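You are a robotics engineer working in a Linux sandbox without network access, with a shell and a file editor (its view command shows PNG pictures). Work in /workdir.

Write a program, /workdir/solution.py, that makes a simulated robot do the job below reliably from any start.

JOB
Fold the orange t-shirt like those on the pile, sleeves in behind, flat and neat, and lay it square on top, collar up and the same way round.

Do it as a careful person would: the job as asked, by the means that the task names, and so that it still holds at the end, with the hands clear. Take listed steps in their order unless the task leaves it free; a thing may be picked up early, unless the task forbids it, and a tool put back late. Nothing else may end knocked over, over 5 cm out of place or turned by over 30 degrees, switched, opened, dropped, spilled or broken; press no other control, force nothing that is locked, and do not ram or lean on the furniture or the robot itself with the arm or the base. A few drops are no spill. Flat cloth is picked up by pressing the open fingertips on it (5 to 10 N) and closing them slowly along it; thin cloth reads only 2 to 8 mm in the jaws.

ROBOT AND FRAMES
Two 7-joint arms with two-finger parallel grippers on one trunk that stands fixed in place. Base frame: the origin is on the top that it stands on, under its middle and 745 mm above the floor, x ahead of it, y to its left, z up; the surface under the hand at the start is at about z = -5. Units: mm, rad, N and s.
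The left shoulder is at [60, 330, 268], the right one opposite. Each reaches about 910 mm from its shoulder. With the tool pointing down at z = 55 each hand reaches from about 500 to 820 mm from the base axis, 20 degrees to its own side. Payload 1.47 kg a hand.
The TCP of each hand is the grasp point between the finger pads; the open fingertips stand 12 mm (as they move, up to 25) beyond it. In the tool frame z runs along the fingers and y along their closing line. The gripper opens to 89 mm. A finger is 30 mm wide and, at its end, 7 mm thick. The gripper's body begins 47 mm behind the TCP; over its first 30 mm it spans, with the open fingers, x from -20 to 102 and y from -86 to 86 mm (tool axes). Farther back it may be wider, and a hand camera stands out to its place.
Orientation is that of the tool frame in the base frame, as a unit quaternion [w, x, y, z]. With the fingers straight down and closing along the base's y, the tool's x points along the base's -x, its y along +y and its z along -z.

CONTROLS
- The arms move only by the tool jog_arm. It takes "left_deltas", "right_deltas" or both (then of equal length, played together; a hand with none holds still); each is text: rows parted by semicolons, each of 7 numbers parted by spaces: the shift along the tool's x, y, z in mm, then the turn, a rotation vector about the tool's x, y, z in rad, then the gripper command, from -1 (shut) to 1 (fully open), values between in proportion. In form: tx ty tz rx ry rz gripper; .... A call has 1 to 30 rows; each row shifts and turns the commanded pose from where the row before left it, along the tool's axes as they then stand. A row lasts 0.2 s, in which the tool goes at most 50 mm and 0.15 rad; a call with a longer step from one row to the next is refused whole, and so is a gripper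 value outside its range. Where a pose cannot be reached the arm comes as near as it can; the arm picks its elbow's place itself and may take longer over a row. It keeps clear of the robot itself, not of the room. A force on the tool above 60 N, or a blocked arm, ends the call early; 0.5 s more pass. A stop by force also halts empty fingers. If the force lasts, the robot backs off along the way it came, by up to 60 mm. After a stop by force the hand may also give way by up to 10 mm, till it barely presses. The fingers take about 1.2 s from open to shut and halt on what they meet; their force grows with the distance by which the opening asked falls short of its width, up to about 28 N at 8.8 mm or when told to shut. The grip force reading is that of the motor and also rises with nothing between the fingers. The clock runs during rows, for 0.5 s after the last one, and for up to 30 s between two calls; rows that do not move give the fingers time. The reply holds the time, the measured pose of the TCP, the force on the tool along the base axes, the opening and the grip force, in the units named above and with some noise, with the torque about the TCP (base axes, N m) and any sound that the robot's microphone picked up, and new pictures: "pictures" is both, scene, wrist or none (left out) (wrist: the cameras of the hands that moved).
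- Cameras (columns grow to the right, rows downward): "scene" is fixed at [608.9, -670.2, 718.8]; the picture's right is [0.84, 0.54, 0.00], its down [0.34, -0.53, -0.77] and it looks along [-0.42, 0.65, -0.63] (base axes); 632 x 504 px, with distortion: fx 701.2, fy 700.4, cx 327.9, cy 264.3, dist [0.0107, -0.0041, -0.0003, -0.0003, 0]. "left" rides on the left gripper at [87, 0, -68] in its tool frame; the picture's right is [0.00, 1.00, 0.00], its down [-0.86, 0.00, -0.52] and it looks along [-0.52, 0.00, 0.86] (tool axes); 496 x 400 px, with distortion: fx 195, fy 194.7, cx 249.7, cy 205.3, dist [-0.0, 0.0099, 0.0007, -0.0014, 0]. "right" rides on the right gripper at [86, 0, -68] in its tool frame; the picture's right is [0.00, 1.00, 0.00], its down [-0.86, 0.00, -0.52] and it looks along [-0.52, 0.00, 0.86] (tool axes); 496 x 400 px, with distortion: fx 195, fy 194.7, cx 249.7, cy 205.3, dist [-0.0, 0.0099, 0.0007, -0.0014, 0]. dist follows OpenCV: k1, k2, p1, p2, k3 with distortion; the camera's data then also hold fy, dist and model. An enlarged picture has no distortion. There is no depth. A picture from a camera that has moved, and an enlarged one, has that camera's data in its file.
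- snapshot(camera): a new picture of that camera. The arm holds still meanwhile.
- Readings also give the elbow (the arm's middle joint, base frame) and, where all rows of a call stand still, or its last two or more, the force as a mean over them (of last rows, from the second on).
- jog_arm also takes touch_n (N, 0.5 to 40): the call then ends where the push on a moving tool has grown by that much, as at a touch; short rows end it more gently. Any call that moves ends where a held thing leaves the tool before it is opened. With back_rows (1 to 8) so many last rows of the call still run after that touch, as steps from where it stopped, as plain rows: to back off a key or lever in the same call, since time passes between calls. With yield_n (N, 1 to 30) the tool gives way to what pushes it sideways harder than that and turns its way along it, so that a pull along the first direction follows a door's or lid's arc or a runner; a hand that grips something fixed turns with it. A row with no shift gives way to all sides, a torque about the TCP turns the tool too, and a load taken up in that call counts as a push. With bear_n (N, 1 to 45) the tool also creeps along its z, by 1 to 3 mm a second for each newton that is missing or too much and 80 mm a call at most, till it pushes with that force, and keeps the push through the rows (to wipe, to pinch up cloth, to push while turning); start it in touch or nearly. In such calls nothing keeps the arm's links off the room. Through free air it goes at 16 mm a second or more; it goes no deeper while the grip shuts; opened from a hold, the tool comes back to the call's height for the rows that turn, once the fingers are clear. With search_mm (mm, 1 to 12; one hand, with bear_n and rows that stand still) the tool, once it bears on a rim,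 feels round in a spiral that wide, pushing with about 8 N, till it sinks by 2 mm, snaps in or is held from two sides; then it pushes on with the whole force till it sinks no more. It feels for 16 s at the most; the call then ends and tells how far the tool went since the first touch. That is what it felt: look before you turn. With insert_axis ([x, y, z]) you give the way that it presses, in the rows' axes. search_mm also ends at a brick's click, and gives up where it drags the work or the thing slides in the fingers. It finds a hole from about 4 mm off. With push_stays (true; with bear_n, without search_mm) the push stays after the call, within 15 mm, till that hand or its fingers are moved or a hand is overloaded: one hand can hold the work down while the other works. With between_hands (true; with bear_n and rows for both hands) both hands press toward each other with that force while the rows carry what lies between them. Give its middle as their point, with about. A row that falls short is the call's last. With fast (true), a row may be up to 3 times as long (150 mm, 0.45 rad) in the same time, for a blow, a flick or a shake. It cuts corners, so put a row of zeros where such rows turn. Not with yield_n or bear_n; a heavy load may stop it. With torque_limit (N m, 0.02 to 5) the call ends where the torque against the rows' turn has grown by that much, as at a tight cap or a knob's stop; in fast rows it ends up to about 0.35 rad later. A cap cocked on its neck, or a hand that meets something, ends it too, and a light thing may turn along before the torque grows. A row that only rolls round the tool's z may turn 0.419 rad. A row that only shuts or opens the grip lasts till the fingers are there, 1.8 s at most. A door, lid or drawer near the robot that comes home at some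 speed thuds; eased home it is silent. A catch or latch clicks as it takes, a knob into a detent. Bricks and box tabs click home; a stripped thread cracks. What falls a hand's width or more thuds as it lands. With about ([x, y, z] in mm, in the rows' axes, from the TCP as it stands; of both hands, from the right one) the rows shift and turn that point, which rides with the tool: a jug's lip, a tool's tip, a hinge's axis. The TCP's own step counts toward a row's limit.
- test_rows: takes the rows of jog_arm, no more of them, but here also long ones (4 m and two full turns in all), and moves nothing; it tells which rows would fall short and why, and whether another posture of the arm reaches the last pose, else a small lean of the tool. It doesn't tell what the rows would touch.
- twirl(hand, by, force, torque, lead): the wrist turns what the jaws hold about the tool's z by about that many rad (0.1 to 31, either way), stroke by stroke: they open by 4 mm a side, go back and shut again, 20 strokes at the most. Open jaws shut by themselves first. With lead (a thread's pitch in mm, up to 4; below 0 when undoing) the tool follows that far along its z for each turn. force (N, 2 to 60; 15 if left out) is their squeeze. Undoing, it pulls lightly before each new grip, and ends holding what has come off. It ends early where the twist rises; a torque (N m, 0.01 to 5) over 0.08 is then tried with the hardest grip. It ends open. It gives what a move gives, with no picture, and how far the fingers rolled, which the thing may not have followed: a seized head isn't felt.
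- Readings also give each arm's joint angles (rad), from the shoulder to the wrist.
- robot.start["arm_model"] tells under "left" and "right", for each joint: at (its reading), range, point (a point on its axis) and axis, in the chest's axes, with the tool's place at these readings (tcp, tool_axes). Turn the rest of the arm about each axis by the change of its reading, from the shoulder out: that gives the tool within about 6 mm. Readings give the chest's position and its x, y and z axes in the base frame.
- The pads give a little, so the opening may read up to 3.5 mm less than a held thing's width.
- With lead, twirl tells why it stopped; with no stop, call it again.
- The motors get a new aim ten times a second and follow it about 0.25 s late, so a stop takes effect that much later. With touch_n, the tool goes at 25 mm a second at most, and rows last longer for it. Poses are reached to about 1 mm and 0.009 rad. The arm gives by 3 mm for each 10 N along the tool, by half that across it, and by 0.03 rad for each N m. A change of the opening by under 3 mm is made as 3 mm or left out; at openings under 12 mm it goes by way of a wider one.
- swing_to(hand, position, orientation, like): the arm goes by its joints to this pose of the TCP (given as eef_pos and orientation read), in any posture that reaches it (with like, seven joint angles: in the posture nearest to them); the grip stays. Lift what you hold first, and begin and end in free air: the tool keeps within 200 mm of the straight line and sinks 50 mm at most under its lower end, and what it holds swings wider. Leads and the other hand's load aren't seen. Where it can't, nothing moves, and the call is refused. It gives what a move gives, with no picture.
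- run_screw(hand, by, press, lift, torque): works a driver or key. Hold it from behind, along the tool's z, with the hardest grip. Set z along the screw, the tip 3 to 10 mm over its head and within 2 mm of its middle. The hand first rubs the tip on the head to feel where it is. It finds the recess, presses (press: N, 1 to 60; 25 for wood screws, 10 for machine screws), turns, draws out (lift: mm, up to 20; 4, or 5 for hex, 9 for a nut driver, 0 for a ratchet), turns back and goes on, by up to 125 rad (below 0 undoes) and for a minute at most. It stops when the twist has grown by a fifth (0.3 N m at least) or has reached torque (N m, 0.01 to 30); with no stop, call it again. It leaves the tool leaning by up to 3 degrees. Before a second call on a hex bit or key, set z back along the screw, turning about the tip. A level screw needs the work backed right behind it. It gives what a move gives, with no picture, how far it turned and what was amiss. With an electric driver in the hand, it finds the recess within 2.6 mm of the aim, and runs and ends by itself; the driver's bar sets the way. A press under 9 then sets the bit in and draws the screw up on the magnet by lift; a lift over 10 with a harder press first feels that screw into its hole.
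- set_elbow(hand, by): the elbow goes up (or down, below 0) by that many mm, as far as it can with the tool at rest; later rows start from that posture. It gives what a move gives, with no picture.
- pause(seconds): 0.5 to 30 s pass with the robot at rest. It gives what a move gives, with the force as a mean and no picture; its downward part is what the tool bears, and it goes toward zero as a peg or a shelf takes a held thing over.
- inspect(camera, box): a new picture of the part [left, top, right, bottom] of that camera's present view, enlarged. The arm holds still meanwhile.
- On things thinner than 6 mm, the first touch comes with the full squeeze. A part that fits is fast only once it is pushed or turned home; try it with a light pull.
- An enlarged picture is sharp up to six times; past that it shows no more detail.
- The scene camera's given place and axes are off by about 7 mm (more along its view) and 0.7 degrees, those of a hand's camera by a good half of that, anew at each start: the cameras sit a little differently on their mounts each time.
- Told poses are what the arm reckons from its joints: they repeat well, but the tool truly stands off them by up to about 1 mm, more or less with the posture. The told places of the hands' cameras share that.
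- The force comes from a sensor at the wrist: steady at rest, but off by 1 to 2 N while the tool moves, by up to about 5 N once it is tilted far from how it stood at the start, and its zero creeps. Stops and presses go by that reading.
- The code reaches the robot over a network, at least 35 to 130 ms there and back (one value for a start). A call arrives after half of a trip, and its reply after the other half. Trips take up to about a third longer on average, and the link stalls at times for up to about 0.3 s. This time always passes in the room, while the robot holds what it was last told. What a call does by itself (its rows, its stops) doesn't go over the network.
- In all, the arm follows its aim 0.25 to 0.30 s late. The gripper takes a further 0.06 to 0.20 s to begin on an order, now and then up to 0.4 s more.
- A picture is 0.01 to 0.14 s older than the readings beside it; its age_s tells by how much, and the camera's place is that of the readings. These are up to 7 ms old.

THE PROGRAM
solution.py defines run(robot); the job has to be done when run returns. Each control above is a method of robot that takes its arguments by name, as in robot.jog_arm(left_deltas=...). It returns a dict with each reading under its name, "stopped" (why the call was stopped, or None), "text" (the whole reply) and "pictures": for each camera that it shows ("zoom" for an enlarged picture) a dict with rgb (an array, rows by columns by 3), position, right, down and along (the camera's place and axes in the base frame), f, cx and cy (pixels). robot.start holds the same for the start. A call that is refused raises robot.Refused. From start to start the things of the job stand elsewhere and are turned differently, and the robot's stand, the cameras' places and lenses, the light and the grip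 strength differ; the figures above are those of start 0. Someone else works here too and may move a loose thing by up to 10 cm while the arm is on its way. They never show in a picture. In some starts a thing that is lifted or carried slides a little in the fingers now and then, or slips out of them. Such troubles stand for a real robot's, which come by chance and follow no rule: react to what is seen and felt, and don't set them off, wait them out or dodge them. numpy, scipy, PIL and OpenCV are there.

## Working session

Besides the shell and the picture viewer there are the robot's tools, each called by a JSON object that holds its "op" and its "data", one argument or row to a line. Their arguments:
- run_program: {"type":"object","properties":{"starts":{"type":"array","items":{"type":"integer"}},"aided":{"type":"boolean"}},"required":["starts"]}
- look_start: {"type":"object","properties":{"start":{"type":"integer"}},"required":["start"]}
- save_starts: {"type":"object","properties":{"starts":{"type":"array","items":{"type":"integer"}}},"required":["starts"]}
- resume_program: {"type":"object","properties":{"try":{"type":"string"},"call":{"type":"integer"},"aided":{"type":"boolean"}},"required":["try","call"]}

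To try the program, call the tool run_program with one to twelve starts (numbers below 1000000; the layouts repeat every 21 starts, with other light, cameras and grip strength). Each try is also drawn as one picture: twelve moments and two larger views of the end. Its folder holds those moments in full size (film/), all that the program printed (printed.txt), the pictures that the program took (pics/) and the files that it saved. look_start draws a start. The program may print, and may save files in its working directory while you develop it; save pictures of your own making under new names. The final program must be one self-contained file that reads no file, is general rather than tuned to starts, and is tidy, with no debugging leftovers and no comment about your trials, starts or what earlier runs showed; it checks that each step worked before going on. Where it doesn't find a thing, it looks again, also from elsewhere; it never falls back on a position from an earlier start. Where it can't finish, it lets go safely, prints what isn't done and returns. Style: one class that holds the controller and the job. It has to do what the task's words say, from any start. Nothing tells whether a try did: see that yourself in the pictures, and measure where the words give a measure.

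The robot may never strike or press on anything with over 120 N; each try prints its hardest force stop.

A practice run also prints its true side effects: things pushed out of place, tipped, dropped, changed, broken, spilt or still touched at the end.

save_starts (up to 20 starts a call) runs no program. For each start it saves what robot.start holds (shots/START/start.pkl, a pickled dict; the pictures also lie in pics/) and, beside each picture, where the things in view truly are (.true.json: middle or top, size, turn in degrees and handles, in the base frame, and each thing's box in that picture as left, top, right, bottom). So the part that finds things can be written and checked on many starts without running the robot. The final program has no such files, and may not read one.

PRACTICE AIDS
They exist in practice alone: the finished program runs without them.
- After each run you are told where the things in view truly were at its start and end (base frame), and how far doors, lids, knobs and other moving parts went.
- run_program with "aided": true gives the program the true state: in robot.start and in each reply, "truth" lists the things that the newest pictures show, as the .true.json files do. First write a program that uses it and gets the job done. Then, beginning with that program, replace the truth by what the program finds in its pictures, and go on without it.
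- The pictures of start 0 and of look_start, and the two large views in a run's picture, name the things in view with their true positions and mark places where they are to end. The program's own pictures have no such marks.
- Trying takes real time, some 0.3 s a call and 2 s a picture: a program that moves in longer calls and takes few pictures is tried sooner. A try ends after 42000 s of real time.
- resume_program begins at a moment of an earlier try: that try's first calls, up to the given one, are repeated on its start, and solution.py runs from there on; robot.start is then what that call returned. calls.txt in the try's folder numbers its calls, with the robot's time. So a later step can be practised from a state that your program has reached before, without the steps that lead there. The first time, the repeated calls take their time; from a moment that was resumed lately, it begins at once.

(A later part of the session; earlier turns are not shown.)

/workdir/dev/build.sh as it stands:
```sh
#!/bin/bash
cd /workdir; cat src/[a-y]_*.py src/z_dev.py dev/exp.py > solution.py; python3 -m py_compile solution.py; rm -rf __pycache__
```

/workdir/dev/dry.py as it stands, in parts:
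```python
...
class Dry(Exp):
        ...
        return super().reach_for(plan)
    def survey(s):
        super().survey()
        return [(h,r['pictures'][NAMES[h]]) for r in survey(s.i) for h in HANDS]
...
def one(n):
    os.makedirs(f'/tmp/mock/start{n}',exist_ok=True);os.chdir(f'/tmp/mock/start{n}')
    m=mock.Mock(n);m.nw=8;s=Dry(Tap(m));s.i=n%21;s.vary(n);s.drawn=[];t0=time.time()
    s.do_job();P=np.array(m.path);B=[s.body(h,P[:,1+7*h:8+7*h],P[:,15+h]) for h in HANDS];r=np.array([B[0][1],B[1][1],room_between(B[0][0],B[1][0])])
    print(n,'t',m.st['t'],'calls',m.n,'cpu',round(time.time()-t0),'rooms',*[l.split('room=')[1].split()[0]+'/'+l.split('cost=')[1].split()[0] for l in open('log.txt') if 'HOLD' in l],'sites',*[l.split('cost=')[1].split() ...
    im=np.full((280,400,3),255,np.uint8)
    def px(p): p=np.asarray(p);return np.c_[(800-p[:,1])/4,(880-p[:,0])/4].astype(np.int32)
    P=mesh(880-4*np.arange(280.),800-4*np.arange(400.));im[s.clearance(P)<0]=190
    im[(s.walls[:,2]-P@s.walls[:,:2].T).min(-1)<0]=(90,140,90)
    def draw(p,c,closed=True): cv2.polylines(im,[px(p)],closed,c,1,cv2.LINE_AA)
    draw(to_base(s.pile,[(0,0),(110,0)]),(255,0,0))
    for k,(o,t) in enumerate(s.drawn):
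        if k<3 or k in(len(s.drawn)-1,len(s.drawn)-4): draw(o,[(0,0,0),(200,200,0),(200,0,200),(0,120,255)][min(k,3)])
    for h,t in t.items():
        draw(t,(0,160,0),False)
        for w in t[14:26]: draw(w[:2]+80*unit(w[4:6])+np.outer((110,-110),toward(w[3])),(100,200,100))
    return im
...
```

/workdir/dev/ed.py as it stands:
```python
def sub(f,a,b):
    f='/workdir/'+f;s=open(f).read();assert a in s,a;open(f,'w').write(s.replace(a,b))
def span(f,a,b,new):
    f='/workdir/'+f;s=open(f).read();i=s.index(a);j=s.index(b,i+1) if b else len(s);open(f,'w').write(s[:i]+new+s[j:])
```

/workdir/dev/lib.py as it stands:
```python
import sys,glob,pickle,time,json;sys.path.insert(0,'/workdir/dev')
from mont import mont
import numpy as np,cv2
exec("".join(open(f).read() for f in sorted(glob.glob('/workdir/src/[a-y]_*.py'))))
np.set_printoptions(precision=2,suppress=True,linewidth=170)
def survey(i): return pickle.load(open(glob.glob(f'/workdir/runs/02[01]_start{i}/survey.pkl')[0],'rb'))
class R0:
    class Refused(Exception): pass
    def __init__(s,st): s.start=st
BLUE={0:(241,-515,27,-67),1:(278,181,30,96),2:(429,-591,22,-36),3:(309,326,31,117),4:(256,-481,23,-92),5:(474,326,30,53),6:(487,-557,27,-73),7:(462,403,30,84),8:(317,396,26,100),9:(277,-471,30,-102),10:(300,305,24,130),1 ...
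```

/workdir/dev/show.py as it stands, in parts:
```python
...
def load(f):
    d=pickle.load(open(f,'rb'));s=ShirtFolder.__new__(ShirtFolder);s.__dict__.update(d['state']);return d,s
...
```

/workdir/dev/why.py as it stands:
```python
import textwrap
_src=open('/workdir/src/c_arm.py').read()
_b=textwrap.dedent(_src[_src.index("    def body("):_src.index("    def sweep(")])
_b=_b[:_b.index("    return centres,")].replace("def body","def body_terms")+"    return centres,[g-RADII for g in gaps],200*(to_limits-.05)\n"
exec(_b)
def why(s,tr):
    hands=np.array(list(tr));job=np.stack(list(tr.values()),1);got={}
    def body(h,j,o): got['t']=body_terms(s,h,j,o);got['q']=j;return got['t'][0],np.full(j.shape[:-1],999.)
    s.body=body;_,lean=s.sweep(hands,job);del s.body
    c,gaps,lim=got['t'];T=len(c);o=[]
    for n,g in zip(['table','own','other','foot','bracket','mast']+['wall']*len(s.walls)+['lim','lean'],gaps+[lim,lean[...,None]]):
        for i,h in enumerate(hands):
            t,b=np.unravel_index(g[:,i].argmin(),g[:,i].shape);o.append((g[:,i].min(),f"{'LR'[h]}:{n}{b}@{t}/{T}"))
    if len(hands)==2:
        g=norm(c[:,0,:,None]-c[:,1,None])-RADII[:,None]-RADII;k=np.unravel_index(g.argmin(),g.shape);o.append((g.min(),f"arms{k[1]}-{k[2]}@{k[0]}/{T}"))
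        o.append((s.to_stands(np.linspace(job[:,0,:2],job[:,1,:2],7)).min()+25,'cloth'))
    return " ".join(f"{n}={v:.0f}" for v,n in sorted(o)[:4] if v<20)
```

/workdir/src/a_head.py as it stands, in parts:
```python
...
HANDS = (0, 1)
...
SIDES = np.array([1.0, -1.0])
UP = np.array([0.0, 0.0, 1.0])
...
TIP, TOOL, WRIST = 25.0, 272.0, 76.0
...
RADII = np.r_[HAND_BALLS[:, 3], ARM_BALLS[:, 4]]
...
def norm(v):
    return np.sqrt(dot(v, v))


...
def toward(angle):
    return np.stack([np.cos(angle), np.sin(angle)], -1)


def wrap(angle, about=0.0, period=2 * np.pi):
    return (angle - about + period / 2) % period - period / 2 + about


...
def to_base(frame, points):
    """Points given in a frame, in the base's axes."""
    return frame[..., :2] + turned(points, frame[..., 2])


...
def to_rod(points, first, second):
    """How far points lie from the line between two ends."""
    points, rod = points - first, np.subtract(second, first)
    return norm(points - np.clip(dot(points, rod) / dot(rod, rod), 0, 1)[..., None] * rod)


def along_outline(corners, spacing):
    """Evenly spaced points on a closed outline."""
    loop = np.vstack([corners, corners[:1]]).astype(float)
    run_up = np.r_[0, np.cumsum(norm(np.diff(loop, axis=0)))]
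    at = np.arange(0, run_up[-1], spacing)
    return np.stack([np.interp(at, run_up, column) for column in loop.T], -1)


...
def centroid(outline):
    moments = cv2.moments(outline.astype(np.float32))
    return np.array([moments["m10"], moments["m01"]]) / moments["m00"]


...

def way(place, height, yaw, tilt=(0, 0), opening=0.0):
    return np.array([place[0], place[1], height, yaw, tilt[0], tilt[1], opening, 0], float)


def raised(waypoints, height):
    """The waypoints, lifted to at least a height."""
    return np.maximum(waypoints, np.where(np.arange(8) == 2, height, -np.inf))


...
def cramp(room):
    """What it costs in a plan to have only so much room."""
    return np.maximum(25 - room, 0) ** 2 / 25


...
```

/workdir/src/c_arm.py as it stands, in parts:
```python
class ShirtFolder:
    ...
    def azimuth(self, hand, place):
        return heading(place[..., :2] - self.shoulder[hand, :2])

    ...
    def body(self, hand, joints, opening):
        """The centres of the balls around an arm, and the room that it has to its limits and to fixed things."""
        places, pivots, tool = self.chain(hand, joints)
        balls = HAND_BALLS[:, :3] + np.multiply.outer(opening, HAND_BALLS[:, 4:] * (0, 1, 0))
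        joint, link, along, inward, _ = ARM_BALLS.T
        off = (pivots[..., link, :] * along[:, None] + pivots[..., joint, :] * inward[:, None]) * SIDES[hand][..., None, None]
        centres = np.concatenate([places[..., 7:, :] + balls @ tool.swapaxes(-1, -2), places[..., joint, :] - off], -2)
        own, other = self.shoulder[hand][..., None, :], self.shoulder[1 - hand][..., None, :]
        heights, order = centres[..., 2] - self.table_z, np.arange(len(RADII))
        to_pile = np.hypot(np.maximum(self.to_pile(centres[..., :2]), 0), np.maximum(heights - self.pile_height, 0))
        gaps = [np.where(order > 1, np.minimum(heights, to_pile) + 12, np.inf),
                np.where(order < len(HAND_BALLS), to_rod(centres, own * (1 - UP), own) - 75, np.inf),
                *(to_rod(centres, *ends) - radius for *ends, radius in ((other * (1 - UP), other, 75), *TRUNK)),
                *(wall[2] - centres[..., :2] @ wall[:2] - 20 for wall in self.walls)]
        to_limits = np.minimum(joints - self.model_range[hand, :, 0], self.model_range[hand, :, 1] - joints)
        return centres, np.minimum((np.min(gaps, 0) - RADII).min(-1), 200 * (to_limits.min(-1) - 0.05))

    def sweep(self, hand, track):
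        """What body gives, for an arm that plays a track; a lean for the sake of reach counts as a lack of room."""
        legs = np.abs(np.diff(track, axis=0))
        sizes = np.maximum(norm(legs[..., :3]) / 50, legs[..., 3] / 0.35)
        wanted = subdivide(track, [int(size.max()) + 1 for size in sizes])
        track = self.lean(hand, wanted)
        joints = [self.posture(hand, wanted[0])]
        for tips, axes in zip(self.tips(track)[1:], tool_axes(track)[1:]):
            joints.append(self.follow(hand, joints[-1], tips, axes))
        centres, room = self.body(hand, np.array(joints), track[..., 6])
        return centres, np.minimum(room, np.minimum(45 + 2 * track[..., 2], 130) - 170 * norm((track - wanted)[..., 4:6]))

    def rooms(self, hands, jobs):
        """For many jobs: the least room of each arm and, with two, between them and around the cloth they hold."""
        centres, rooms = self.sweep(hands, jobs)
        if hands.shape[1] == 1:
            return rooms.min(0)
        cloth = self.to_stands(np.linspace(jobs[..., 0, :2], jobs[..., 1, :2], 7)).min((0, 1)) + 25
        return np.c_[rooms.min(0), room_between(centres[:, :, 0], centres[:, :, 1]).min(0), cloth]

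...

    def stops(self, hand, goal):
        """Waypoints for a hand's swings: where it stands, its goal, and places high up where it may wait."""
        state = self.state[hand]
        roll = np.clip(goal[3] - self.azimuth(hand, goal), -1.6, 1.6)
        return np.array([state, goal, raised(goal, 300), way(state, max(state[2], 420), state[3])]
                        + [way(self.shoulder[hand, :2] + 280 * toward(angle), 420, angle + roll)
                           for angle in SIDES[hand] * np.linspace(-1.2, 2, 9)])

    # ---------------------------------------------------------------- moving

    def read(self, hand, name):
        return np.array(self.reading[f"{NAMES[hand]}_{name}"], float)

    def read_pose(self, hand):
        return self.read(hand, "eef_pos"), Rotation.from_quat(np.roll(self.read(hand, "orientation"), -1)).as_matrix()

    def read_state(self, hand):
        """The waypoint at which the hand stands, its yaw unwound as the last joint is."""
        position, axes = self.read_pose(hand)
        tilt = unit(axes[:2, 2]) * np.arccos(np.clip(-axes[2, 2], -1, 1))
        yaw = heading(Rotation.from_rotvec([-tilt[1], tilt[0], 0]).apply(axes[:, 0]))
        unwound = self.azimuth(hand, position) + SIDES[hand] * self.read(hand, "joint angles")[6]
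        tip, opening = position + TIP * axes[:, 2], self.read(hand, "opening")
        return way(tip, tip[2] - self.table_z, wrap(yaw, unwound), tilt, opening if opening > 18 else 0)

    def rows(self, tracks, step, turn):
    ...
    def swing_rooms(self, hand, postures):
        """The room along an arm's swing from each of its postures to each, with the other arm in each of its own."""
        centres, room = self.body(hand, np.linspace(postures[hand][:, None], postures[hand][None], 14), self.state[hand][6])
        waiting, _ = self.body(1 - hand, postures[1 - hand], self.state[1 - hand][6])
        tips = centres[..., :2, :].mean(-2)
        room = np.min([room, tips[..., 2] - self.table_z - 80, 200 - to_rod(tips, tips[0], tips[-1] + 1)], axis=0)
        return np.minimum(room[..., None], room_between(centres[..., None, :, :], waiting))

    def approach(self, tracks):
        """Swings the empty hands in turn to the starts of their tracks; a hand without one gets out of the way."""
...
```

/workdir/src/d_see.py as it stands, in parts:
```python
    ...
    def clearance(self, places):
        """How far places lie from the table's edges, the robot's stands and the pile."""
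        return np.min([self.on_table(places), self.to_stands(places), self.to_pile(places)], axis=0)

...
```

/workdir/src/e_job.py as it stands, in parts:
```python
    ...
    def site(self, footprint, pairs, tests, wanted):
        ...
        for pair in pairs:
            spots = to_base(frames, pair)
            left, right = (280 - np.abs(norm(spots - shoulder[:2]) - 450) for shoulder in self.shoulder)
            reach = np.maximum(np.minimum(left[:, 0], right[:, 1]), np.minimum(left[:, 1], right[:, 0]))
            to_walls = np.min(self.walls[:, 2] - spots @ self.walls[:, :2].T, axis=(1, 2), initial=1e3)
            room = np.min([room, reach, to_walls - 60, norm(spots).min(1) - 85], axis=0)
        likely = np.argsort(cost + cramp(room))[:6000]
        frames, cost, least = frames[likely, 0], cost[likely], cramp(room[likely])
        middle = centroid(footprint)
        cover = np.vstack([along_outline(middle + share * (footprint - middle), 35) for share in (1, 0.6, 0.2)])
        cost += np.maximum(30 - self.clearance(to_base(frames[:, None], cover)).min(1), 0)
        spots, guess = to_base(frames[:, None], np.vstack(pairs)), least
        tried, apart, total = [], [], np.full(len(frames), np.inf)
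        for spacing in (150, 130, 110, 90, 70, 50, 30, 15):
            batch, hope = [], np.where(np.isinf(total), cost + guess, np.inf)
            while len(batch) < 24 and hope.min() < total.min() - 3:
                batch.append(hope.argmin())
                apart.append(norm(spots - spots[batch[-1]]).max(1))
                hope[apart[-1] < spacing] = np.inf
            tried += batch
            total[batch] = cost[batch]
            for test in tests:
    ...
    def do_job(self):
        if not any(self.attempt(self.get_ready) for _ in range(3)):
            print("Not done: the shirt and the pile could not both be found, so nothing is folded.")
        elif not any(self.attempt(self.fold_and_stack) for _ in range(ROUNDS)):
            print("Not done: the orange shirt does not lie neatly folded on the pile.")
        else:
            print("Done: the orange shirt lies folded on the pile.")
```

View /workdir/dev/m.png

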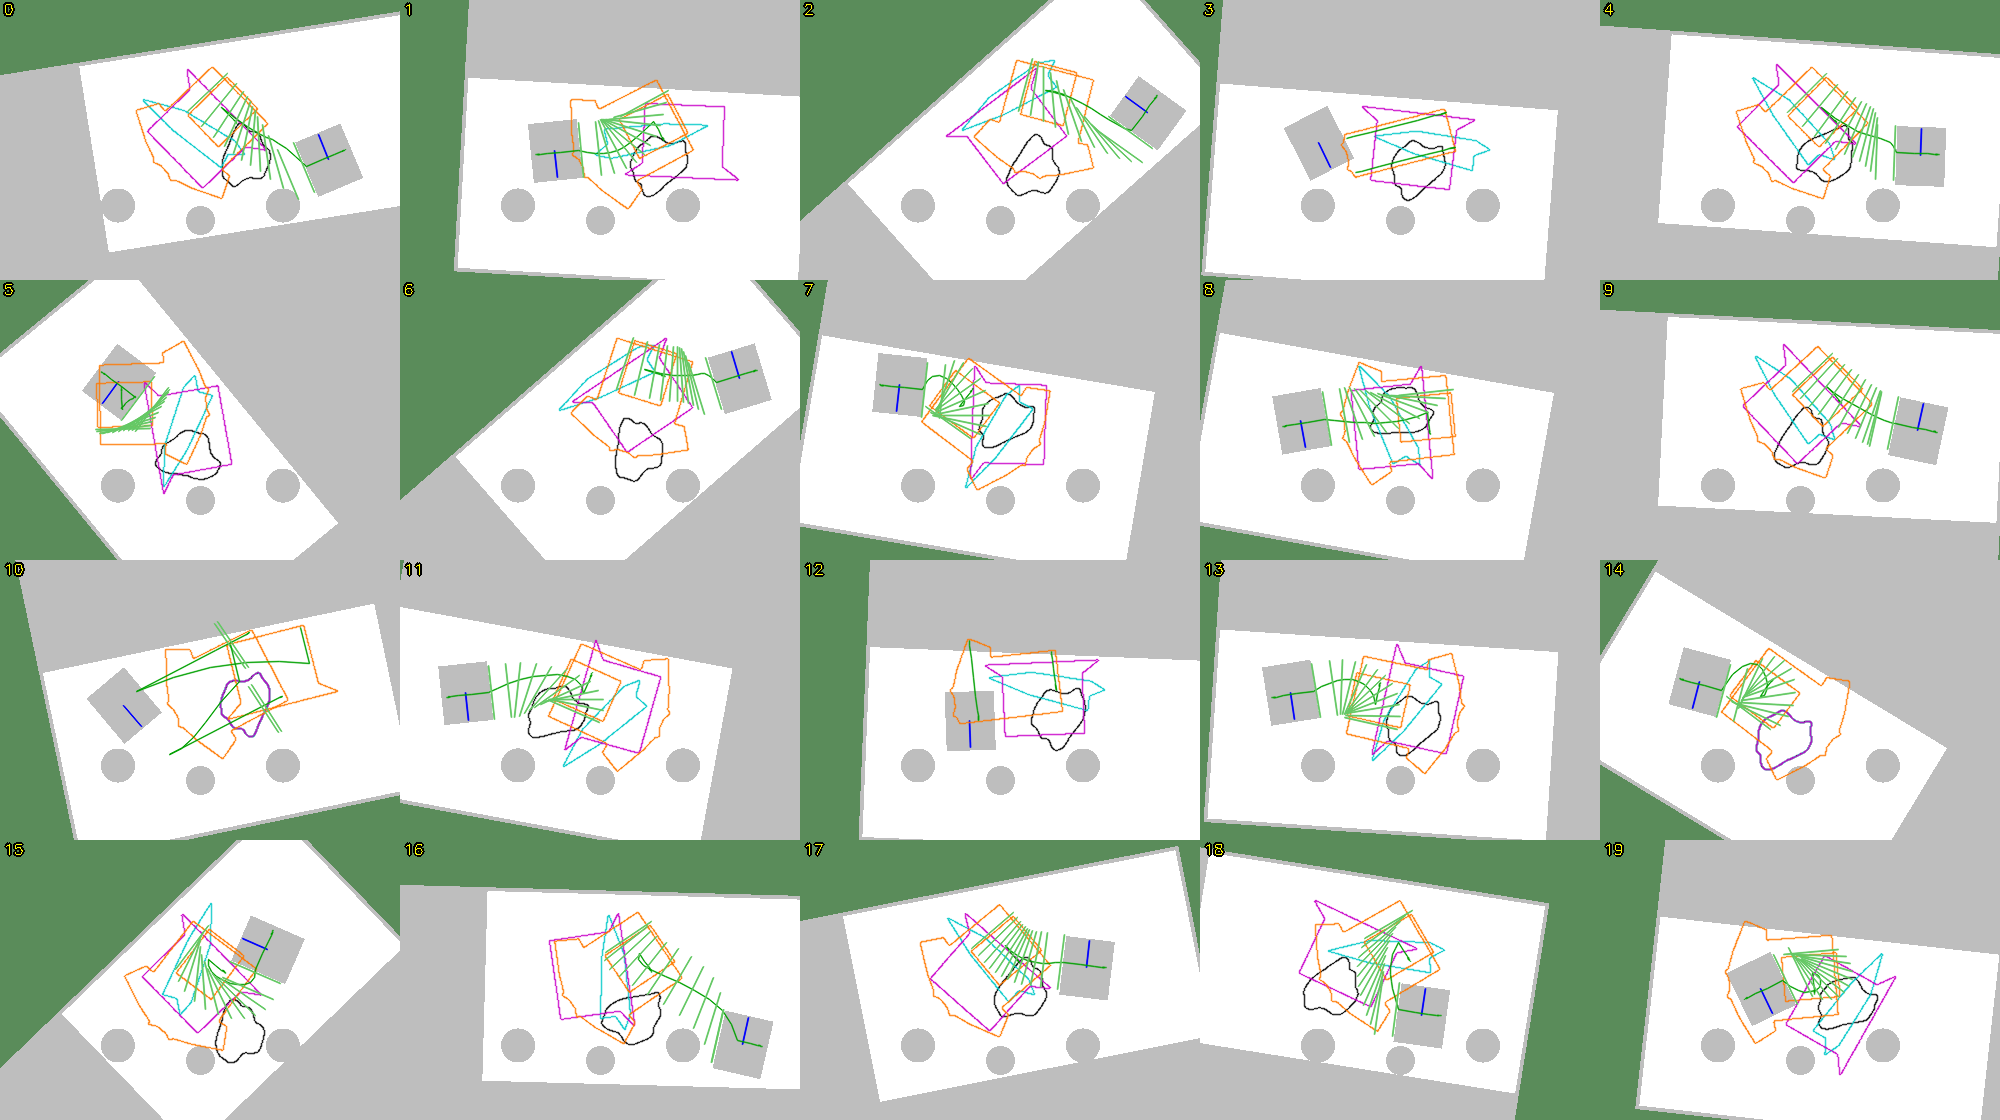

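```bash
cd /tmp/mock; for i in 3 12 10 14 18; do echo == $i; grep -m1 -B4 "TROUBLE" start$i/log.txt | cut -c1-230; done; grep -B3 -A2 "^#63" start8/log.txt | cut -c1-230;  grep -B6 -A1 "^#66" start16/log.txt | cut -c1-230
```

```text
== 3
#78 [28s t=135.4]   move<move<settle<approach<reach_for  188 177 120 o=50.0002 F=0 0 0 q=0.5 -1.0 0.6 3.0 0.5 1.1 -2.3 | 330 213 120 o=50.0002 F=0 0 0 q=0.3 1.1 1.3 1.4 -0.9 1.4 1.3
#79 [28s t=136.7]   move<move<take_hold<fold_once  190 174 23 o=50.0002 F=0 0 0 q=0.3 -0.4 0.8 3.0 0.5 0.6 -2.3 | 330 213 23 o=50.0002 F=0 0 0 q=0.3 1.2 1.2 1.5 -1.0 1.2 1.3
#80 [28s t=138.2]   move<move<take_hold<fold_once  190 174 23 o=4.5 F=0 0 0 q=0.3 -0.4 0.8 3.0 0.5 0.6 -2.3 | 330 213 23 o=4.5 F=0 0 0 q=0.3 1.2 1.2 1.5 -1.0 1.2 1.3
#81 [28s t=143.5]   move<move<fold_once  287 -208 140 o=23.99885 F=0 0 0 q=0.8 1.0 0.8 1.0 -0.7 1.8 -1.4 | 429 -172 140 o=23.99885 F=0 0 0 q=-1.2 1.2 1.7 2.3 -0.8 1.3 0.7
#81 [28s t=143.5] TROUBLE fold_and_stack: there is no free way for the arms
== 12
#67 [30s t=120.0]   move<move<settle<approach<reach_for  559 123 120 o=30.001900000000003 F=0 0 0 q=0.4 0.4 0.0 1.9 0.0 0.9 -1.1 | 515 -206 120 o=30.001900000000003 F=0 0 0 q=-0.9 0.5 1.3 2.1 -0.6 1.0 -1.0
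#68 [30s t=121.3]   move<move<take_hold<fold_once  559 123 23 o=30.001900000000003 F=0 0 0 q=0.4 0.5 0.0 1.9 0.0 0.7 -1.1 | 515 -206 23 o=30.001900000000003 F=0 0 0 q=-0.7 0.7 1.0 2.2 -0.8 0.8 -0.9
#69 [30s t=122.8]   move<move<take_hold<fold_once  559 123 23 o=4.5 F=0 0 0 q=0.4 0.5 0.0 1.9 0.0 0.7 -1.1 | 515 -206 23 o=4.5 F=0 0 0 q=-0.7 0.7 1.0 2.2 -0.8 0.8 -0.9
#70 [30s t=127.3]   move<move<fold_once  249 86 132 o=23.99885 F=0 0 0 q=0.7 -0.6 0.4 2.9 -0.3 0.6 -0.1 | 369 -223 131 o=23.99885 F=0 0 0 q=-2.2 0.7 2.4 3.0 -1.2 0.6 -0.5
#70 [31s t=127.3] TROUBLE fold_and_stack: there is no free way for the arms
== 10
#23 [15s t=33.2] SITE staging_site cost=33 [ 520.   -180.      9.82] 6s
#23 [17s t=33.2] SITE trail_out cost=5 [340.   140.    11.24] 2s
#23 [17s t=33.2] HOLD room=21 cost=1 0:[185.0, -203.0] yaw=-3.0 tilt=0.00,0.00 j3=0.0
#24 [17s t=33.9]   move<move<settle<approach<reach_for  305 230 489 o=27.999399999999998 F=0 0 0 q=0.6 -0.4 0.0 1.7 -0.3 2.1 2.1 | 334 -237 489 o=89.0 F=0 0 0 q=0.1 -0.4 0.0 1.7 0.3 2.0 -1.9
#24 [18s t=33.9] TROUBLE free_hem: there is no free way for the arms
== 14
#18 [15s t=25.8] SITE staging_site cost=290 [180.   -80.     8.11] 7s
#18 [20s t=25.8] SITE trail_out cost=78 [380.   220.    10.74] 4s
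#18 [20s t=25.8] HOLD room=23 cost=1 1:[55.0, 135.0] yaw=2.6 tilt=0.13,0.13 j3=0.0
#19 [20s t=26.5]   move<move<settle<approach<reach_for  85 109 490 o=89.0 F=0 0 0 q=1.5 -0.7 0.0 1.8 0.0 2.0 0.9 | 463 -18 470 o=27.999399999999998 F=0 0 0 q=0.8 0.3 -0.3 1.0 0.1 1.9 1.9
#19 [20s t=26.5] TROUBLE free_hem: there is no free way for the arms
== 18
#12 [1s t=22.2]   swing<swing<approach<touch<get_ready  182 -83 160 o=4.5 F=0 0 0 q=1.3 -0.0 0.0 2.3 0.0 0.9 -0.3 | 340 -330 440 o=89.0 F=0 0 0 q=0.0 -0.6 0.0 1.9 -0.0 1.8 1.6
#13 [1s t=23.1]   move<move<touch<get_ready  182 -83 110 o=4.5 F=0 0 0 q=1.3 0.0 0.0 2.4 0.0 0.7 -0.3 | 340 -330 440 o=89.0 F=0 0 0 q=0.0 -0.6 0.0 1.9 -0.0 1.8 1.6
#14 [1s t=24.0]   move<move<touch<get_ready  182 -83 60 o=4.5 F=0 0 0 q=1.3 0.2 0.0 2.4 0.0 0.6 -0.3 | 340 -330 440 o=89.0 F=0 0 0 q=0.0 -0.6 0.0 1.9 -0.0 1.8 1.6
#15 [1s t=25.1]   move<move<touch<get_ready  182 -83 160 o=4.5 F=0 0 0 q=1.3 -0.0 0.0 2.3 0.0 0.9 -0.3 | 340 -330 440 o=89.0 F=0 0 0 q=0.0 -0.6 0.0 1.9 -0.0 1.8 1.6
#15 [1s t=25.1] TROUBLE get_ready: there is no free way for the arms
#62 [35s t=108.6]   look<look<see_shirt<fold<fold_and_stack  342 81 490 o=89.0 F=0 0 0 q=0.7 -0.3 0.0 1.6 0.1 1.7 -0.4 | 162 -69 440 o=23.99885 F=0 0 0 q=1.2 -0.6 0.0 1.9 -0.0 1.8 -1.2
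#62 [35s t=108.6] LIES 1 True miss=2 sur=1 up=False [ 340.24 -200.36    7.96]
#62 [35s t=108.6] HOLD room=21 cost=9 1:[493.0, -169.0] yaw=1.7 tilt=0.04,0.58 j3=-0.5 0:[545.0, 159.0] yaw=-1.7 tilt=0.06,0.47 j3=-0.9
#63 [35s t=109.3]   move<move<settle<approach<reach_for  342 81 490 o=30.001900000000003 F=0 0 0 q=0.7 -0.3 0.0 1.6 0.1 1.7 -0.4 | 162 -69 440 o=23.99885 F=0 0 0 q=1.2 -0.6 0.0 1.9 -0.0 1.8 -1.2
#64 [35s t=111.3]   swing<swing<approach<reach_for<reach_for  545 157 120 o=30.001900000000003 F=0 0 0 q=1.2 0.5 -0.9 2.0 0.4 0.9 -1.6 | 162 -69 440 o=23.99885 F=0 0 0 q=1.2 -0.6 0.0 1.9 -0.0 1.8 -1.2
#65 [35s t=113.3]   swing<swing<approach<reach_for<reach_for  545 157 120 o=30.001900000000003 F=0 0 0 q=1.2 0.5 -0.9 2.0 0.4 0.9 -1.6 | 492 -169 120 o=23.99885 F=0 0 0 q=0.9 0.1 -0.5 2.3 0.0 0.8 -1.3
#62 [52s t=112.8]   swing<swing<approach<look<look  255 129 440 o=23.99885 F=0 0 0 q=0.8 -0.6 0.0 1.9 -0.0 1.8 -0.2 | 412 -120 490 o=23.99885 F=0 0 0 q=0.4 -0.1 0.0 1.4 0.2 1.9 -1.6
#63 [52s t=113.5]   move<move<settle<approach<look  255 129 440 o=23.99885 F=0 0 0 q=0.8 -0.6 0.0 1.9 -0.0 1.8 -0.2 | 412 -120 490 o=89.0 F=0 0 0 q=0.4 -0.1 0.0 1.4 0.2 1.9 -1.6
#64 [52s t=113.5]   look<look<see_shirt<fold<fold_and_stack  255 129 440 o=23.99885 F=0 0 0 q=0.8 -0.6 0.0 1.9 -0.0 1.8 -0.2 | 412 -120 490 o=89.0 F=0 0 0 q=0.4 -0.1 0.0 1.4 0.2 1.9 -1.6
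#64 [52s t=113.5] LIES 1 True miss=2 sur=1 up=False [ 459.41 -240.32    2.16]
#64 [52s t=113.5] HOLD room=21 cost=6 1:[580.0, -140.0] yaw=-1.2 tilt=0.05,0.59 j3=1.1 0:[472.0, 173.0] yaw=-1.0 tilt=0.01,0.56 j3=-0.1
#65 [52s t=114.2]   move<move<settle<approach<reach_for  255 129 440 o=23.99885 F=0 0 0 q=0.8 -0.6 0.0 1.9 -0.0 1.8 -0.2 | 412 -120 490 o=30.001900000000003 F=0 0 0 q=0.4 -0.1 0.0 1.4 0.2 1.9 -1.6
#66 [52s t=116.2]   swing<swing<approach<reach_for<reach_for  471 173 120 o=23.99885 F=0 0 0 q=0.4 0.1 -0.1 2.3 0.0 0.8 -0.7 | 412 -120 490 o=30.001900000000003 F=0 0 0 q=0.4 -0.1 0.0 1.4 0.2 1.9 -1.6
#67 [52s t=118.2]   swing<swing<approach<reach_for<reach_for  471 173 120 o=23.99885 F=0 0 0 q=0.4 0.1 -0.1 2.3 0.0 0.8 -0.7 | 318 -221 440 o=30.001900000000003 F=0 0 0 q=0.4 -0.6 0.0 1.9 0.0 1.8 1.5
```

```bash
cd /workdir && python3 - <<'EOF'
import sys;sys.path.insert(0,'/workdir/dev')
from ed import *
sub('dev/dry.py',"    def survey(s):\n","""    def approach(s,tracks):
        try: super().approach(tracks)
        except RuntimeError as e:
            L=e.__traceback__.tb_next.tb_frame.f_locals;P=L['postures'];n=L['count']
            print(s.i,'NOWAY final',*[f.round() for f in L['final']]);d=dijkstra(L['costs'],indices=0)[:-1].reshape(n,n);print(' reach',np.isfinite(d).any(1)*1,np.isfinite(d).any(0)*1)
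            for h in HANDS:
                print(' ',h,P[h][0],P[h][1],s.body(h,P[h],40)[1].round())
                r=s.swing_rooms(h,P).min(0);print('   from',r[0,:,0].round(),'to goal',r[:,1].max(-1).round())
            raise SystemError
    def survey(s):
""")
sub('dev/dry.py',"    s.do_job();P=","    try: s.do_job()\n    except SystemError: pass\n    P=")
EOF
time python3 dev/dry.py 3 12 10 14 18 2>&1 | grep -v "^Done" | tail -50; python3 -c "
import pickle;print(pickle.load(open('shots/0/start.pkl','rb'))['arm_model']['left']['range'])"
```

```text
  1 [-1.25  1.23  1.7   2.28 -0.85  1.26  0.7 ] [ 0.73 -0.53  0.    1.75  0.    1.92  0.21] [156. 197. 197. 187. 160. 201. 176. 161. 161. 154. 150. 152. 152.]
   from [ 19. -37. -37. -26. -73. -46. -35. -23. -23. -23. -23. -52. -92.] to goal [-16. 197. 197. 187. 167. 197. 176. 161. 157. 123.  81.  34. -19.]
3 t 143.5 calls 74 cpu 33 rooms 19/10 28/2 11/14 6/25 19/2 8/20 sites 297 30 18 263 least [-3. 16. 19.] [52. 64. 74.]
10 NOWAY final [inf  1. inf inf inf inf inf inf inf inf inf inf inf] [inf inf inf inf inf inf inf inf inf inf inf inf inf]
 reach [1 1 1 1 1 1 1 1 1 1 0 0 0] [1 1 1 1 1 1 1 1 1 1 1 1 0]
  0 [ 0.65 -0.44  0.    1.69 -0.27  2.06  2.11] [ 1.34  0.37  0.    1.87 -0.    0.89 -1.64] [  50.   21.   81.   33.   29.   20.   27.   56.   92.    1.  -81. -129. -127.]
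   from [  50.    8.    8.   33.   29.   20.   27.   41.   45.    1.  -76. -124. -127.] to goal [   8.   21.   -2.   10.   15.    4.   20.   21.   -4.  -70. -142. -218. -294.]
  1 [ 0.07 -0.41  0.    1.68  0.29  1.99 -1.92] [ 0.07 -0.41  0.    1.68  0.29  1.99 -1.92] [ 44.  44.  44.  30.  45.  29.   8.   9.  -1.   9.  40.  66. -28.]
   from [ 44.  44.  44.  30.  34.  25.   8.   9.  -1.   7.  15.  20. -33.] to goal [ 44.  44.  44.  30.  34.  25.   8.   9.  -1.   7.  15.  20. -33.]
10 t 33.9 calls 22 cpu 19 rooms 21/1 sites 220 33 5 least [45. 34. 77.] [18. 20. 15.]
18 NOWAY final [inf inf inf inf inf 65.  0.  0.  0.  0.  0.  0.  0.] [inf  1.  1. inf inf inf inf inf inf inf inf inf inf]
 reach [1 1 1 1 1 1 1 1 1 1 1 1 1] [1 0 0 1 0 0 0 1 0 0 0 0 0]
  0 [ 1.28 -0.04  0.    2.3   0.    0.89 -0.29] [ 1.28 -0.04  0.    2.3   0.    0.89 -0.29] [101. 101. 141. 184. 159. 201. 187. 184. 182. 167. 150. 152. 152.]
   from [  68.   68.   64.   64.   68.   68.   68.   68.   42.  -15.  -78. -145. -214.] to goal [  80.   80.   79.   64.   80.   80.   80.   80.   42.  -15.  -78. -145. -214.]
  1 [ 0.   -0.58  0.    1.95 -0.    1.77  1.6 ] [ 1.27 -0.08  0.    1.33 -0.11  2.18  2.8 ] [   0.   42.   42.    0.  -31.  -41.  -31.    0.  -25. -109. -155. -193. -183.]
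   from [   0.  -11.  -11.    0.  -41.  -41.  -31.    0.  -25. -109. -171. -215. -217.] to goal [ -11.   42.   42.  -11.  -31.  -41.  -31.  -11.  -25. -109. -171. -215. -222.]
18 t 25.1 calls 15 cpu 1 rooms sites least [75. -1. 68.] [ 8.  7. 12.]
14 NOWAY final [inf inf inf inf inf inf inf inf inf inf inf inf inf] [inf  1. inf inf inf inf inf inf inf inf inf inf inf]
 reach [1 1 1 1 1 1 1 1 1 1 1 0 0] [1 1 1 1 1 1 1 1 1 1 1 1 1]
  0 [ 1.46 -0.66  0.    1.83  0.    1.97  0.93] [ 1.46 -0.66  0.    1.83  0.    1.97  0.93] [  69.   69.   69.   69.   62.   38.   35.   27.   34.   62.   68.  -45. -120.]
   from [  69.   69.   69.   69.   62.   38.   31.   27.   23.   21.    7.  -45. -120.] to goal [  69.   69.   69.   69.   62.   38.   31.   27.   23.   21.    7.  -45. -120.]
  1 [ 0.84  0.29 -0.26  0.96  0.08  1.9   1.87] [ 1.52  0.14  0.    2.21  0.19  0.81 -1.21] [192.  62.  90. 191. 143. 201. 187. 184. 182. 167. 150. 152. 152.]
   from [ 190.   -4.  -63.  190.    2.   89.  164.  145.  115.   72.   17.  -47. -117.] to goal [  -4.   40.    2.   -6.   27.   22.   24.   30.  -15.  -80. -149. -221. -293.]
14 t 26.5 calls 17 cpu 20 rooms 23/1 sites 362 290 78 least [ 28. 128.  98.] [1. 1. 6.]
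multiprocessing.pool.RemoteTraceback: 
"""
Traceback (most recent call last):
  File "/workdir/dev/dry.py", line 62, in one
    for h,t in t.items():
               ^
UnboundLocalError: cannot access local variable 't' where it is not associated with a value
"""

The above exception was the direct cause of the following exception:

Traceback (most recent call last):
  File "/workdir/dev/dry.py", line 69, in <module>
    mont(mp.Pool(2).map(one,L,1),'/workdir/dev/m.png',5,labels=list(map(str,L)))
         ~~~~~~~~~~~~~~^^^^^^^^^
UnboundLocalError: cannot access local variable 't' where it is not associated with a value
[[-3.05433, 3.05433], [-2.02458, 2.05949], [-3.05433, 3.05433], [-0.05236, 3.15905], [-3.05433, 3.05433], [-1.65806, 3.10669], [-3.05433, 3.05433]]
real	0m53.047s
user	1m33.799s
sys	0m8.434s
```

```bash
cd /workdir && cat > /tmp/e4.py <<'EOF'
import sys;sys.path.insert(0,'/workdir/dev')
from ed import *
C='src/c_arm.py'
span(C,"    def stops(","    # ---------------------------------------------------------------- moving",'''    def stops(self, hand, goal):
        """Waypoints for a hand's swings: where it stands, its goal, places over these, and places where it may wait."""
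        state, roll = self.state[hand], np.clip(goal[3] - self.azimuth(hand, goal), -1.6, 1.6)
        around = np.array([[way(self.shoulder[hand, :2] + reach * toward(angle), 420, angle + roll)
                            for reach in (290, 350, 230, 420)] for angle in SIDES[hand] * np.linspace(-1.2, 1.8, 8)])
        roomiest = np.minimum(self.sweep(hand, around[None])[1][0], 50).argmax(1)
        return np.array([state, goal, raised(goal, 260), raised(state, 260), raised(state, 420),
                         *(places[index] for places, index in zip(around, roomiest))])

''')
sub(C,"""        return centres, np.minimum((np.min(gaps, 0) - RADII).min(-1), 200 * (to_limits.min(-1) - 0.05))
""","""        to_lock = np.hypot(np.sin(joints[..., 1]), np.maximum(np.cos(joints[..., 2]), 0))
        return centres, np.min([(np.min(gaps, 0) - RADII).min(-1), 200 * to_limits.min(-1) - 10, 120 * to_lock - 50], 0)
""")
sub(C,"np.minimum(45 + 2 * track[..., 2], 130) - 170 * norm((track - wanted)[..., 4:6]))","np.minimum(30 + track[..., 2], 65) - 60 * norm((track - wanted)[..., 4:6]))")
sub(C,"""            return rooms.min(0)
""","""            other = self.shoulder[1 - hands, None]
            return np.c_[rooms.min(0), (to_rod(centres, other, other + 290 * UP) - 85 - RADII).min((0, 3))]
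""")
sub(C,'''"""For many jobs: the least room of each arm and, with two, between them and around the cloth they hold."""''','''"""For many jobs: the least room of each arm, between the arms, and around cloth that both hold."""''')
sub(C,"""        unwound = self.azimuth(hand, position) + SIDES[hand] * self.read(hand, "joint angles")[6]
        tip, opening = position + TIP * axes[:, 2], self.read(hand, "opening")
        return way(tip, tip[2] - self.table_z, wrap(yaw, unwound), tilt, opening if opening > 18 else 0)
""","""        tip, opening, joints = position + TIP * axes[:, 2], self.read(hand, "opening"), self.read(hand, "joint angles")
        yaw = wrap(yaw, self.azimuth(hand, tip) + SIDES[hand] * joints[6])
        return way(tip, tip[2] - self.table_z, yaw, tilt, opening if opening > 18 else 0, joints[2])
""")
sub('src/a_head.py',"""opening=0.0):
    return np.array([place[0], place[1], height, yaw, tilt[0], tilt[1], opening, 0], float)""","""opening=0.0, elbow=0.0):
    return np.array([place[0], place[1], height, yaw, tilt[0], tilt[1], opening, elbow], float)""")
sub('src/a_head.py',"return np.maximum(25 - room, 0) ** 2 / 25","return np.maximum(25 - room, 0) ** 2 / 25 + 3 * np.maximum(-room, 0)")
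E='src/e_job.py'
span(E,"        middle = centroid(footprint)\n","        spots, guess","""        middle = centroid(footprint)
        for share, weight in ((1, 0.3), (0.85, 0.3), (0.6, 1), (0.2, 1)):
            ring = to_base(frames[:, None], along_outline(middle + share * (footprint - middle), 35))
            cost += weight * np.maximum(30 - self.clearance(ring), 0).sum(1)
        cost += cramp(self.clearance(to_base(frames[:, None], footprint[0] * [(1, 1), (1, -1)]))).sum(1)
""")
sub('dev/dry.py',"    for h,t in t.items():","    for h,t in (t if s.drawn else {}).items():")
EOF
python3 /tmp/e4.py; dev/build.sh; time python3 dev/dry.py 1 3 5 8 10 12 14 15 18 19 2>&1 | grep -v "^Done" | tail -50; cd /tmp/mock; for i in 1 3 5 8 10 12 14 15 18 19; do grep -H WHY start$i/log.txt | sed 's/.log.txt.*WHY//'; done
```

```text
   from [  71.   71.   71.   71.   71.  -55.   67.   71.   59.   39.    2.  -66. -119.] to goal [  71.   71.   71.   71.   71.   71.   71.   71.   59.   39.    2.  -66. -119.]
  1 [ 1.29 -0.37  0.    1.63  0.    1.87  0.77] [ 1.04  0.26  0.59  2.1  -0.14  0.83  2.48] [77. 38. 50. 77. 77. 85. 85. 85. 85. 85. 85. 85. 85.]
   from [ 77. -11.  -9.  77.  77.  77.  77.  77.  77.  77.  28. -33. -98.] to goal [  16.   16.    2.   16.   16.   16.   13.   -3.    1.  -55. -129. -208. -288.]
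5 t 52.7 calls 30 cpu 24 rooms 28/3 -30/270 25/1 sites 266 266 359 257 38 least [47. 27.  3.] [ 1. 23. 23.]
8 t 179.8 calls 92 cpu 40 rooms 33/0 24/3 15/10 10/28 17/10 15/7 10/70 sites 182 30 6 140 least [-2. 13. 14.] [ 2. 84. 79.]
Trouble in fold_once: the arms have no room for the next step.
10 t 169.7 calls 87 cpu 34 rooms 33/0 10/11 1/77 15/8 10/17 -11/219 -6/128 sites 278 110 12 290 least [ 1.  1. 18.] [85. 48. 48.]
14 NOWAY final [inf inf inf inf inf inf inf inf inf inf inf inf inf] [inf  1. inf inf inf inf inf inf inf inf inf inf inf]
 reach [1 1 1 1 1 1 1 1 1 1 1 1 0] [1 1 1 1 1 1 1 1 1 1 1 1 1]
  0 [ 1.46 -0.66  0.    1.83  0.    1.97  0.93] [ 1.46 -0.66  0.    1.83  0.    1.97  0.93] [ 69.  69.  69.  69.  69.  67.  77.  77.  77.  70.  77.  33. -53.]
   from [ 69.  69.  69.  69.  69.  67.  58.  56.  48.  42.  24.   1. -53.] to goal [ 69.  69.  69.  69.  69.  67.  67.  56.  48.  42.  24.   1. -53.]
  1 [ 0.84  0.29 -0.26  0.96  0.08  1.9   1.87] [ 1.25  0.21  0.34  2.11 -0.08  0.92  2.18] [71. 53. 63. 71. 71. 85. 85. 85. 85. 85. 85. 85. 85.]
   from [ 71.   5. -40.  71.  71.  39.  68.  68.  68.  68.  54. -10. -83.] to goal [   5.   31.   22.    5.    5.   31.    3.    3.   16.  -37. -109. -186. -264.]
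14 t 26.5 calls 17 cpu 13 rooms 22/1 sites 271 263 253 least [28. 69. 98.] [1. 1. 6.]
Trouble in free_hem: the arms have no room for the next step.
Trouble in free_hem: the arms have no room for the next step.
12 NOWAY final [inf inf inf inf  0.  1.  0.  0.  0.  0.  0.  0.  0.] [inf  1.  1. inf inf inf inf inf inf inf inf inf inf]
 reach [1 0 0 0 0 0 0 0 0 0 0 0 0] [1 1 1 0 1 1 1 1 1 1 1 1 1]
  0 [-0.59  1.21  1.7   2.3  -0.89  1.27  0.8 ] [-0.78  0.2   1.7   2.37  0.17  0.91 -0.02] [  19.  -26.  -28.  -28.  -39.   72.   56.   58.   79.   -3.  -94. -135. -118.]
   from [  19.  -26.  -28.  -28.  -39.  -25.  -25.  -25.  -25.  -23. -102. -176. -222.] to goal [ -26.  -26.  -28.  -28.  -39.  -31.  -31.  -31.  -33.  -35.  -94. -149. -195.]
  1 [ 2.11 -0.85 -1.62  2.11 -0.69  1.7   2.  ] [ 1.52 -0.73  0.    1.84 -0.21  2.27  2.45] [ 40.  94.  94. -38.  -1.  85.  85.  85.  85.  85.  85.  85.  85.]
   from [ 40.  40.  40. -47. -46.  39.  39.  39.  39.  39.  39.  39.  33.] to goal [ 40.  94.  94. -40. -12.  85.  85.  85.  85.  85.  79.  40.  -1.]
12 t 136.7 calls 70 cpu 45 rooms 33/0 -11/100 16/4 -30/235 15/12 13/19 3/68 sites 383 275 131 276 279 265 39 383 least [11.  5. 16.] [67. 69. 70.]
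Trouble in free_hem: the arms have no room for the next step.
Trouble in free_hem: the arms have no room for the next step.
Trouble in free_hem: the arms have no room for the next step.
Trouble in free_hem: the arms have no room for the next step.
Trouble in free_hem: the arms have no room for the next step.
Trouble in free_hem: the arms have no room for the next step.
Trouble in free_hem: the arms have no room for the next step.
Trouble in free_hem: the arms have no room for the next step.
Trouble in fold_and_stack: the shirt does not come to lie flat on its face.
Not done: the orange shirt does not lie neatly folded on the pile.
15 t 228.7 calls 121 cpu 97 rooms 33/0 -18/205 30/0 -16/160 30/0 -14/113 33/0 -18/210 24/0 -18/204 31/0 -14/115 21/1 -25/201 22/3 -39/288 sites 258 261 244 269 140 268 114 261 244 261 253 275 104 271 299 275 265 least [ 1. 24.  6.] [27. 75. 74.]
Trouble in turn_over: the arms have no room for the next step.
Trouble in turn_over: the arms have no room for the next step.
Trouble in turn_over: the arms have no room for the next step.
Trouble in turn_over: the arms have no room for the next step.
Trouble in turn_over: the arms have no room for the next step.
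Trouble in fold_and_stack: the shirt does not come to lie flat on its face.
Not done: the orange shirt does not lie neatly folded on the pile.
18 t 170.5 calls 90 cpu 81 rooms 33/0 22/1 -28/214 -29/215 28/0 33/0 -29/222 -29/221 33/0 26/1 -30/217 sites 273 241 3 273 273 242 3 273 273 242 2 273 least [27. 19. 48.] [34. 44. 60.]
Trouble in turn_over: the arms have no room for the next step.
Trouble in turn_over: the arms have no room for the next step.
Trouble in turn_over: the arms have no room for the next step.
Trouble in turn_over: the arms have no room for the next step.
Trouble in turn_over: the arms have no room for the next step.
Trouble in fold_and_stack: the shirt does not come to lie flat on its face.
Not done: the orange shirt does not lie neatly folded on the pile.
19 t 165.9 calls 89 cpu 52 rooms 33/0 16/13 -13/136 -11/133 21/2 28/0 -12/157 -11/142 33/0 33/0 -13/154 sites 332 205 20 332 332 177 9 332 332 188 7 332 least [41. 22. 24.] [32. 35. 34.]
start1 fold_once L:bracket8@2/21=15 L:foot0@2/21=17 R:lean0@2/21=18
start1 logged R:lim3@18/47=7 R:lean0@10/47=11
start3 free_hem cloth=-16 R:lim3@5/31=17 R:wall12@26/31=17
start5 free_hem cloth=-30 L:mast6@16/36=-3 L:wall11@31/36=-0 L:own6@30/36=-0
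start8 fold_once L:bracket6@3/21=10 R:lean0@2/21=19
start8 logged R:lim3@13/48=10 R:lean0@47/48=10
start10 turn_over R:wall18@45/46=7 R:lim3@40/46=14 R:lean0@40/46=17 L:bracket8@40/46=18
start10 fold_once R:wall20@20/21=-7 arms6-8@10/21=1 R:own2@19/21=10 R:lim3@19/21=13
start10 logged L:own6@47/48=-6 L:wall18@27/48=1 L:wall18@47/48=6 L:lim3@46/48=8
start12 free_hem R:own8@30/31=-11 R:lim3@25/31=10 R:wall19@30/31=12 R:lean0@25/31=20
start12 free_hem cloth=-30 R:bracket3@31/36=3 R:lim3@2/36=3 R:lean0@2/36=8
start12 turn_over R:own1@36/51=3 R:lim5@28/51=4 cloth=7 L:other8@1/51=14
start15 free_hem cloth=-18 L:bracket1@34/36=-4 L:mast11@3/36=-1 L:wall18@10/36=4
start15 free_hem L:foot1@24/31=-16 L:bracket3@24/31=-12 cloth=10 L:mast0@23/31=12
start15 free_hem R:bracket0@27/36=-14 R:mast7@26/36=-12 R:foot0@28/36=-9 R:lim1@35/36=9
start15 free_hem cloth=-18 L:bracket0@34/36=-6 L:lim3@2/36=4 L:mast6@35/36=13
start15 free_hem cloth=-18 L:bracket1@34/36=-5 L:lim3@2/36=4 L:mast6@35/36=12
start15 free_hem R:bracket0@22/31=-14 R:mast6@21/31=-10 R:foot0@23/31=-6 R:lim3@25/31=13
start15 free_hem cloth=-25
start15 free_hem R:own0@23/36=-39 R:bracket6@31/36=-31 R:mast11@31/36=-17 R:foot6@30/36=-13
start18 turn_over L:own0@30/46=-28 L:lim3@2/46=4 R:wall18@26/46=17 L:lean0@2/46=19
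start18 turn_over L:own0@30/46=-29 L:lim3@2/46=3 R:wall18@26/46=16 R:lean0@40/46=16
start18 turn_over L:own0@35/51=-29 cloth=18 R:wall18@31/51=18
start18 turn_over L:own0@35/51=-29 R:wall18@31/51=13 R:lean0@45/51=15 R:lim6@2/51=17
start18 turn_over L:own0@30/46=-30 L:lim3@2/46=3 R:wall18@26/46=13 L:lean0@2/46=14
start19 turn_over R:own8@39/50=-13 R:lim3@40/50=-5 cloth=3 R:wall5@27/50=9
start19 turn_over R:own8@40/50=-11 cloth=3 R:wall11@27/50=4 R:lim3@39/50=14
start19 turn_over R:own8@40/51=-12 R:lim3@41/51=-2 cloth=8 R:lean0@2/51=10
start19 turn_over R:own8@40/51=-11 R:lim3@41/51=-2 R:lean0@2/51=5 cloth=8
start19 turn_over R:own8@40/51=-13 R:lim3@41/51=-4 L:mast6@33/51=8 L:bracket2@2/51=9
real	4m8.430s
user	6m44.365s
sys	0m33.085s
```

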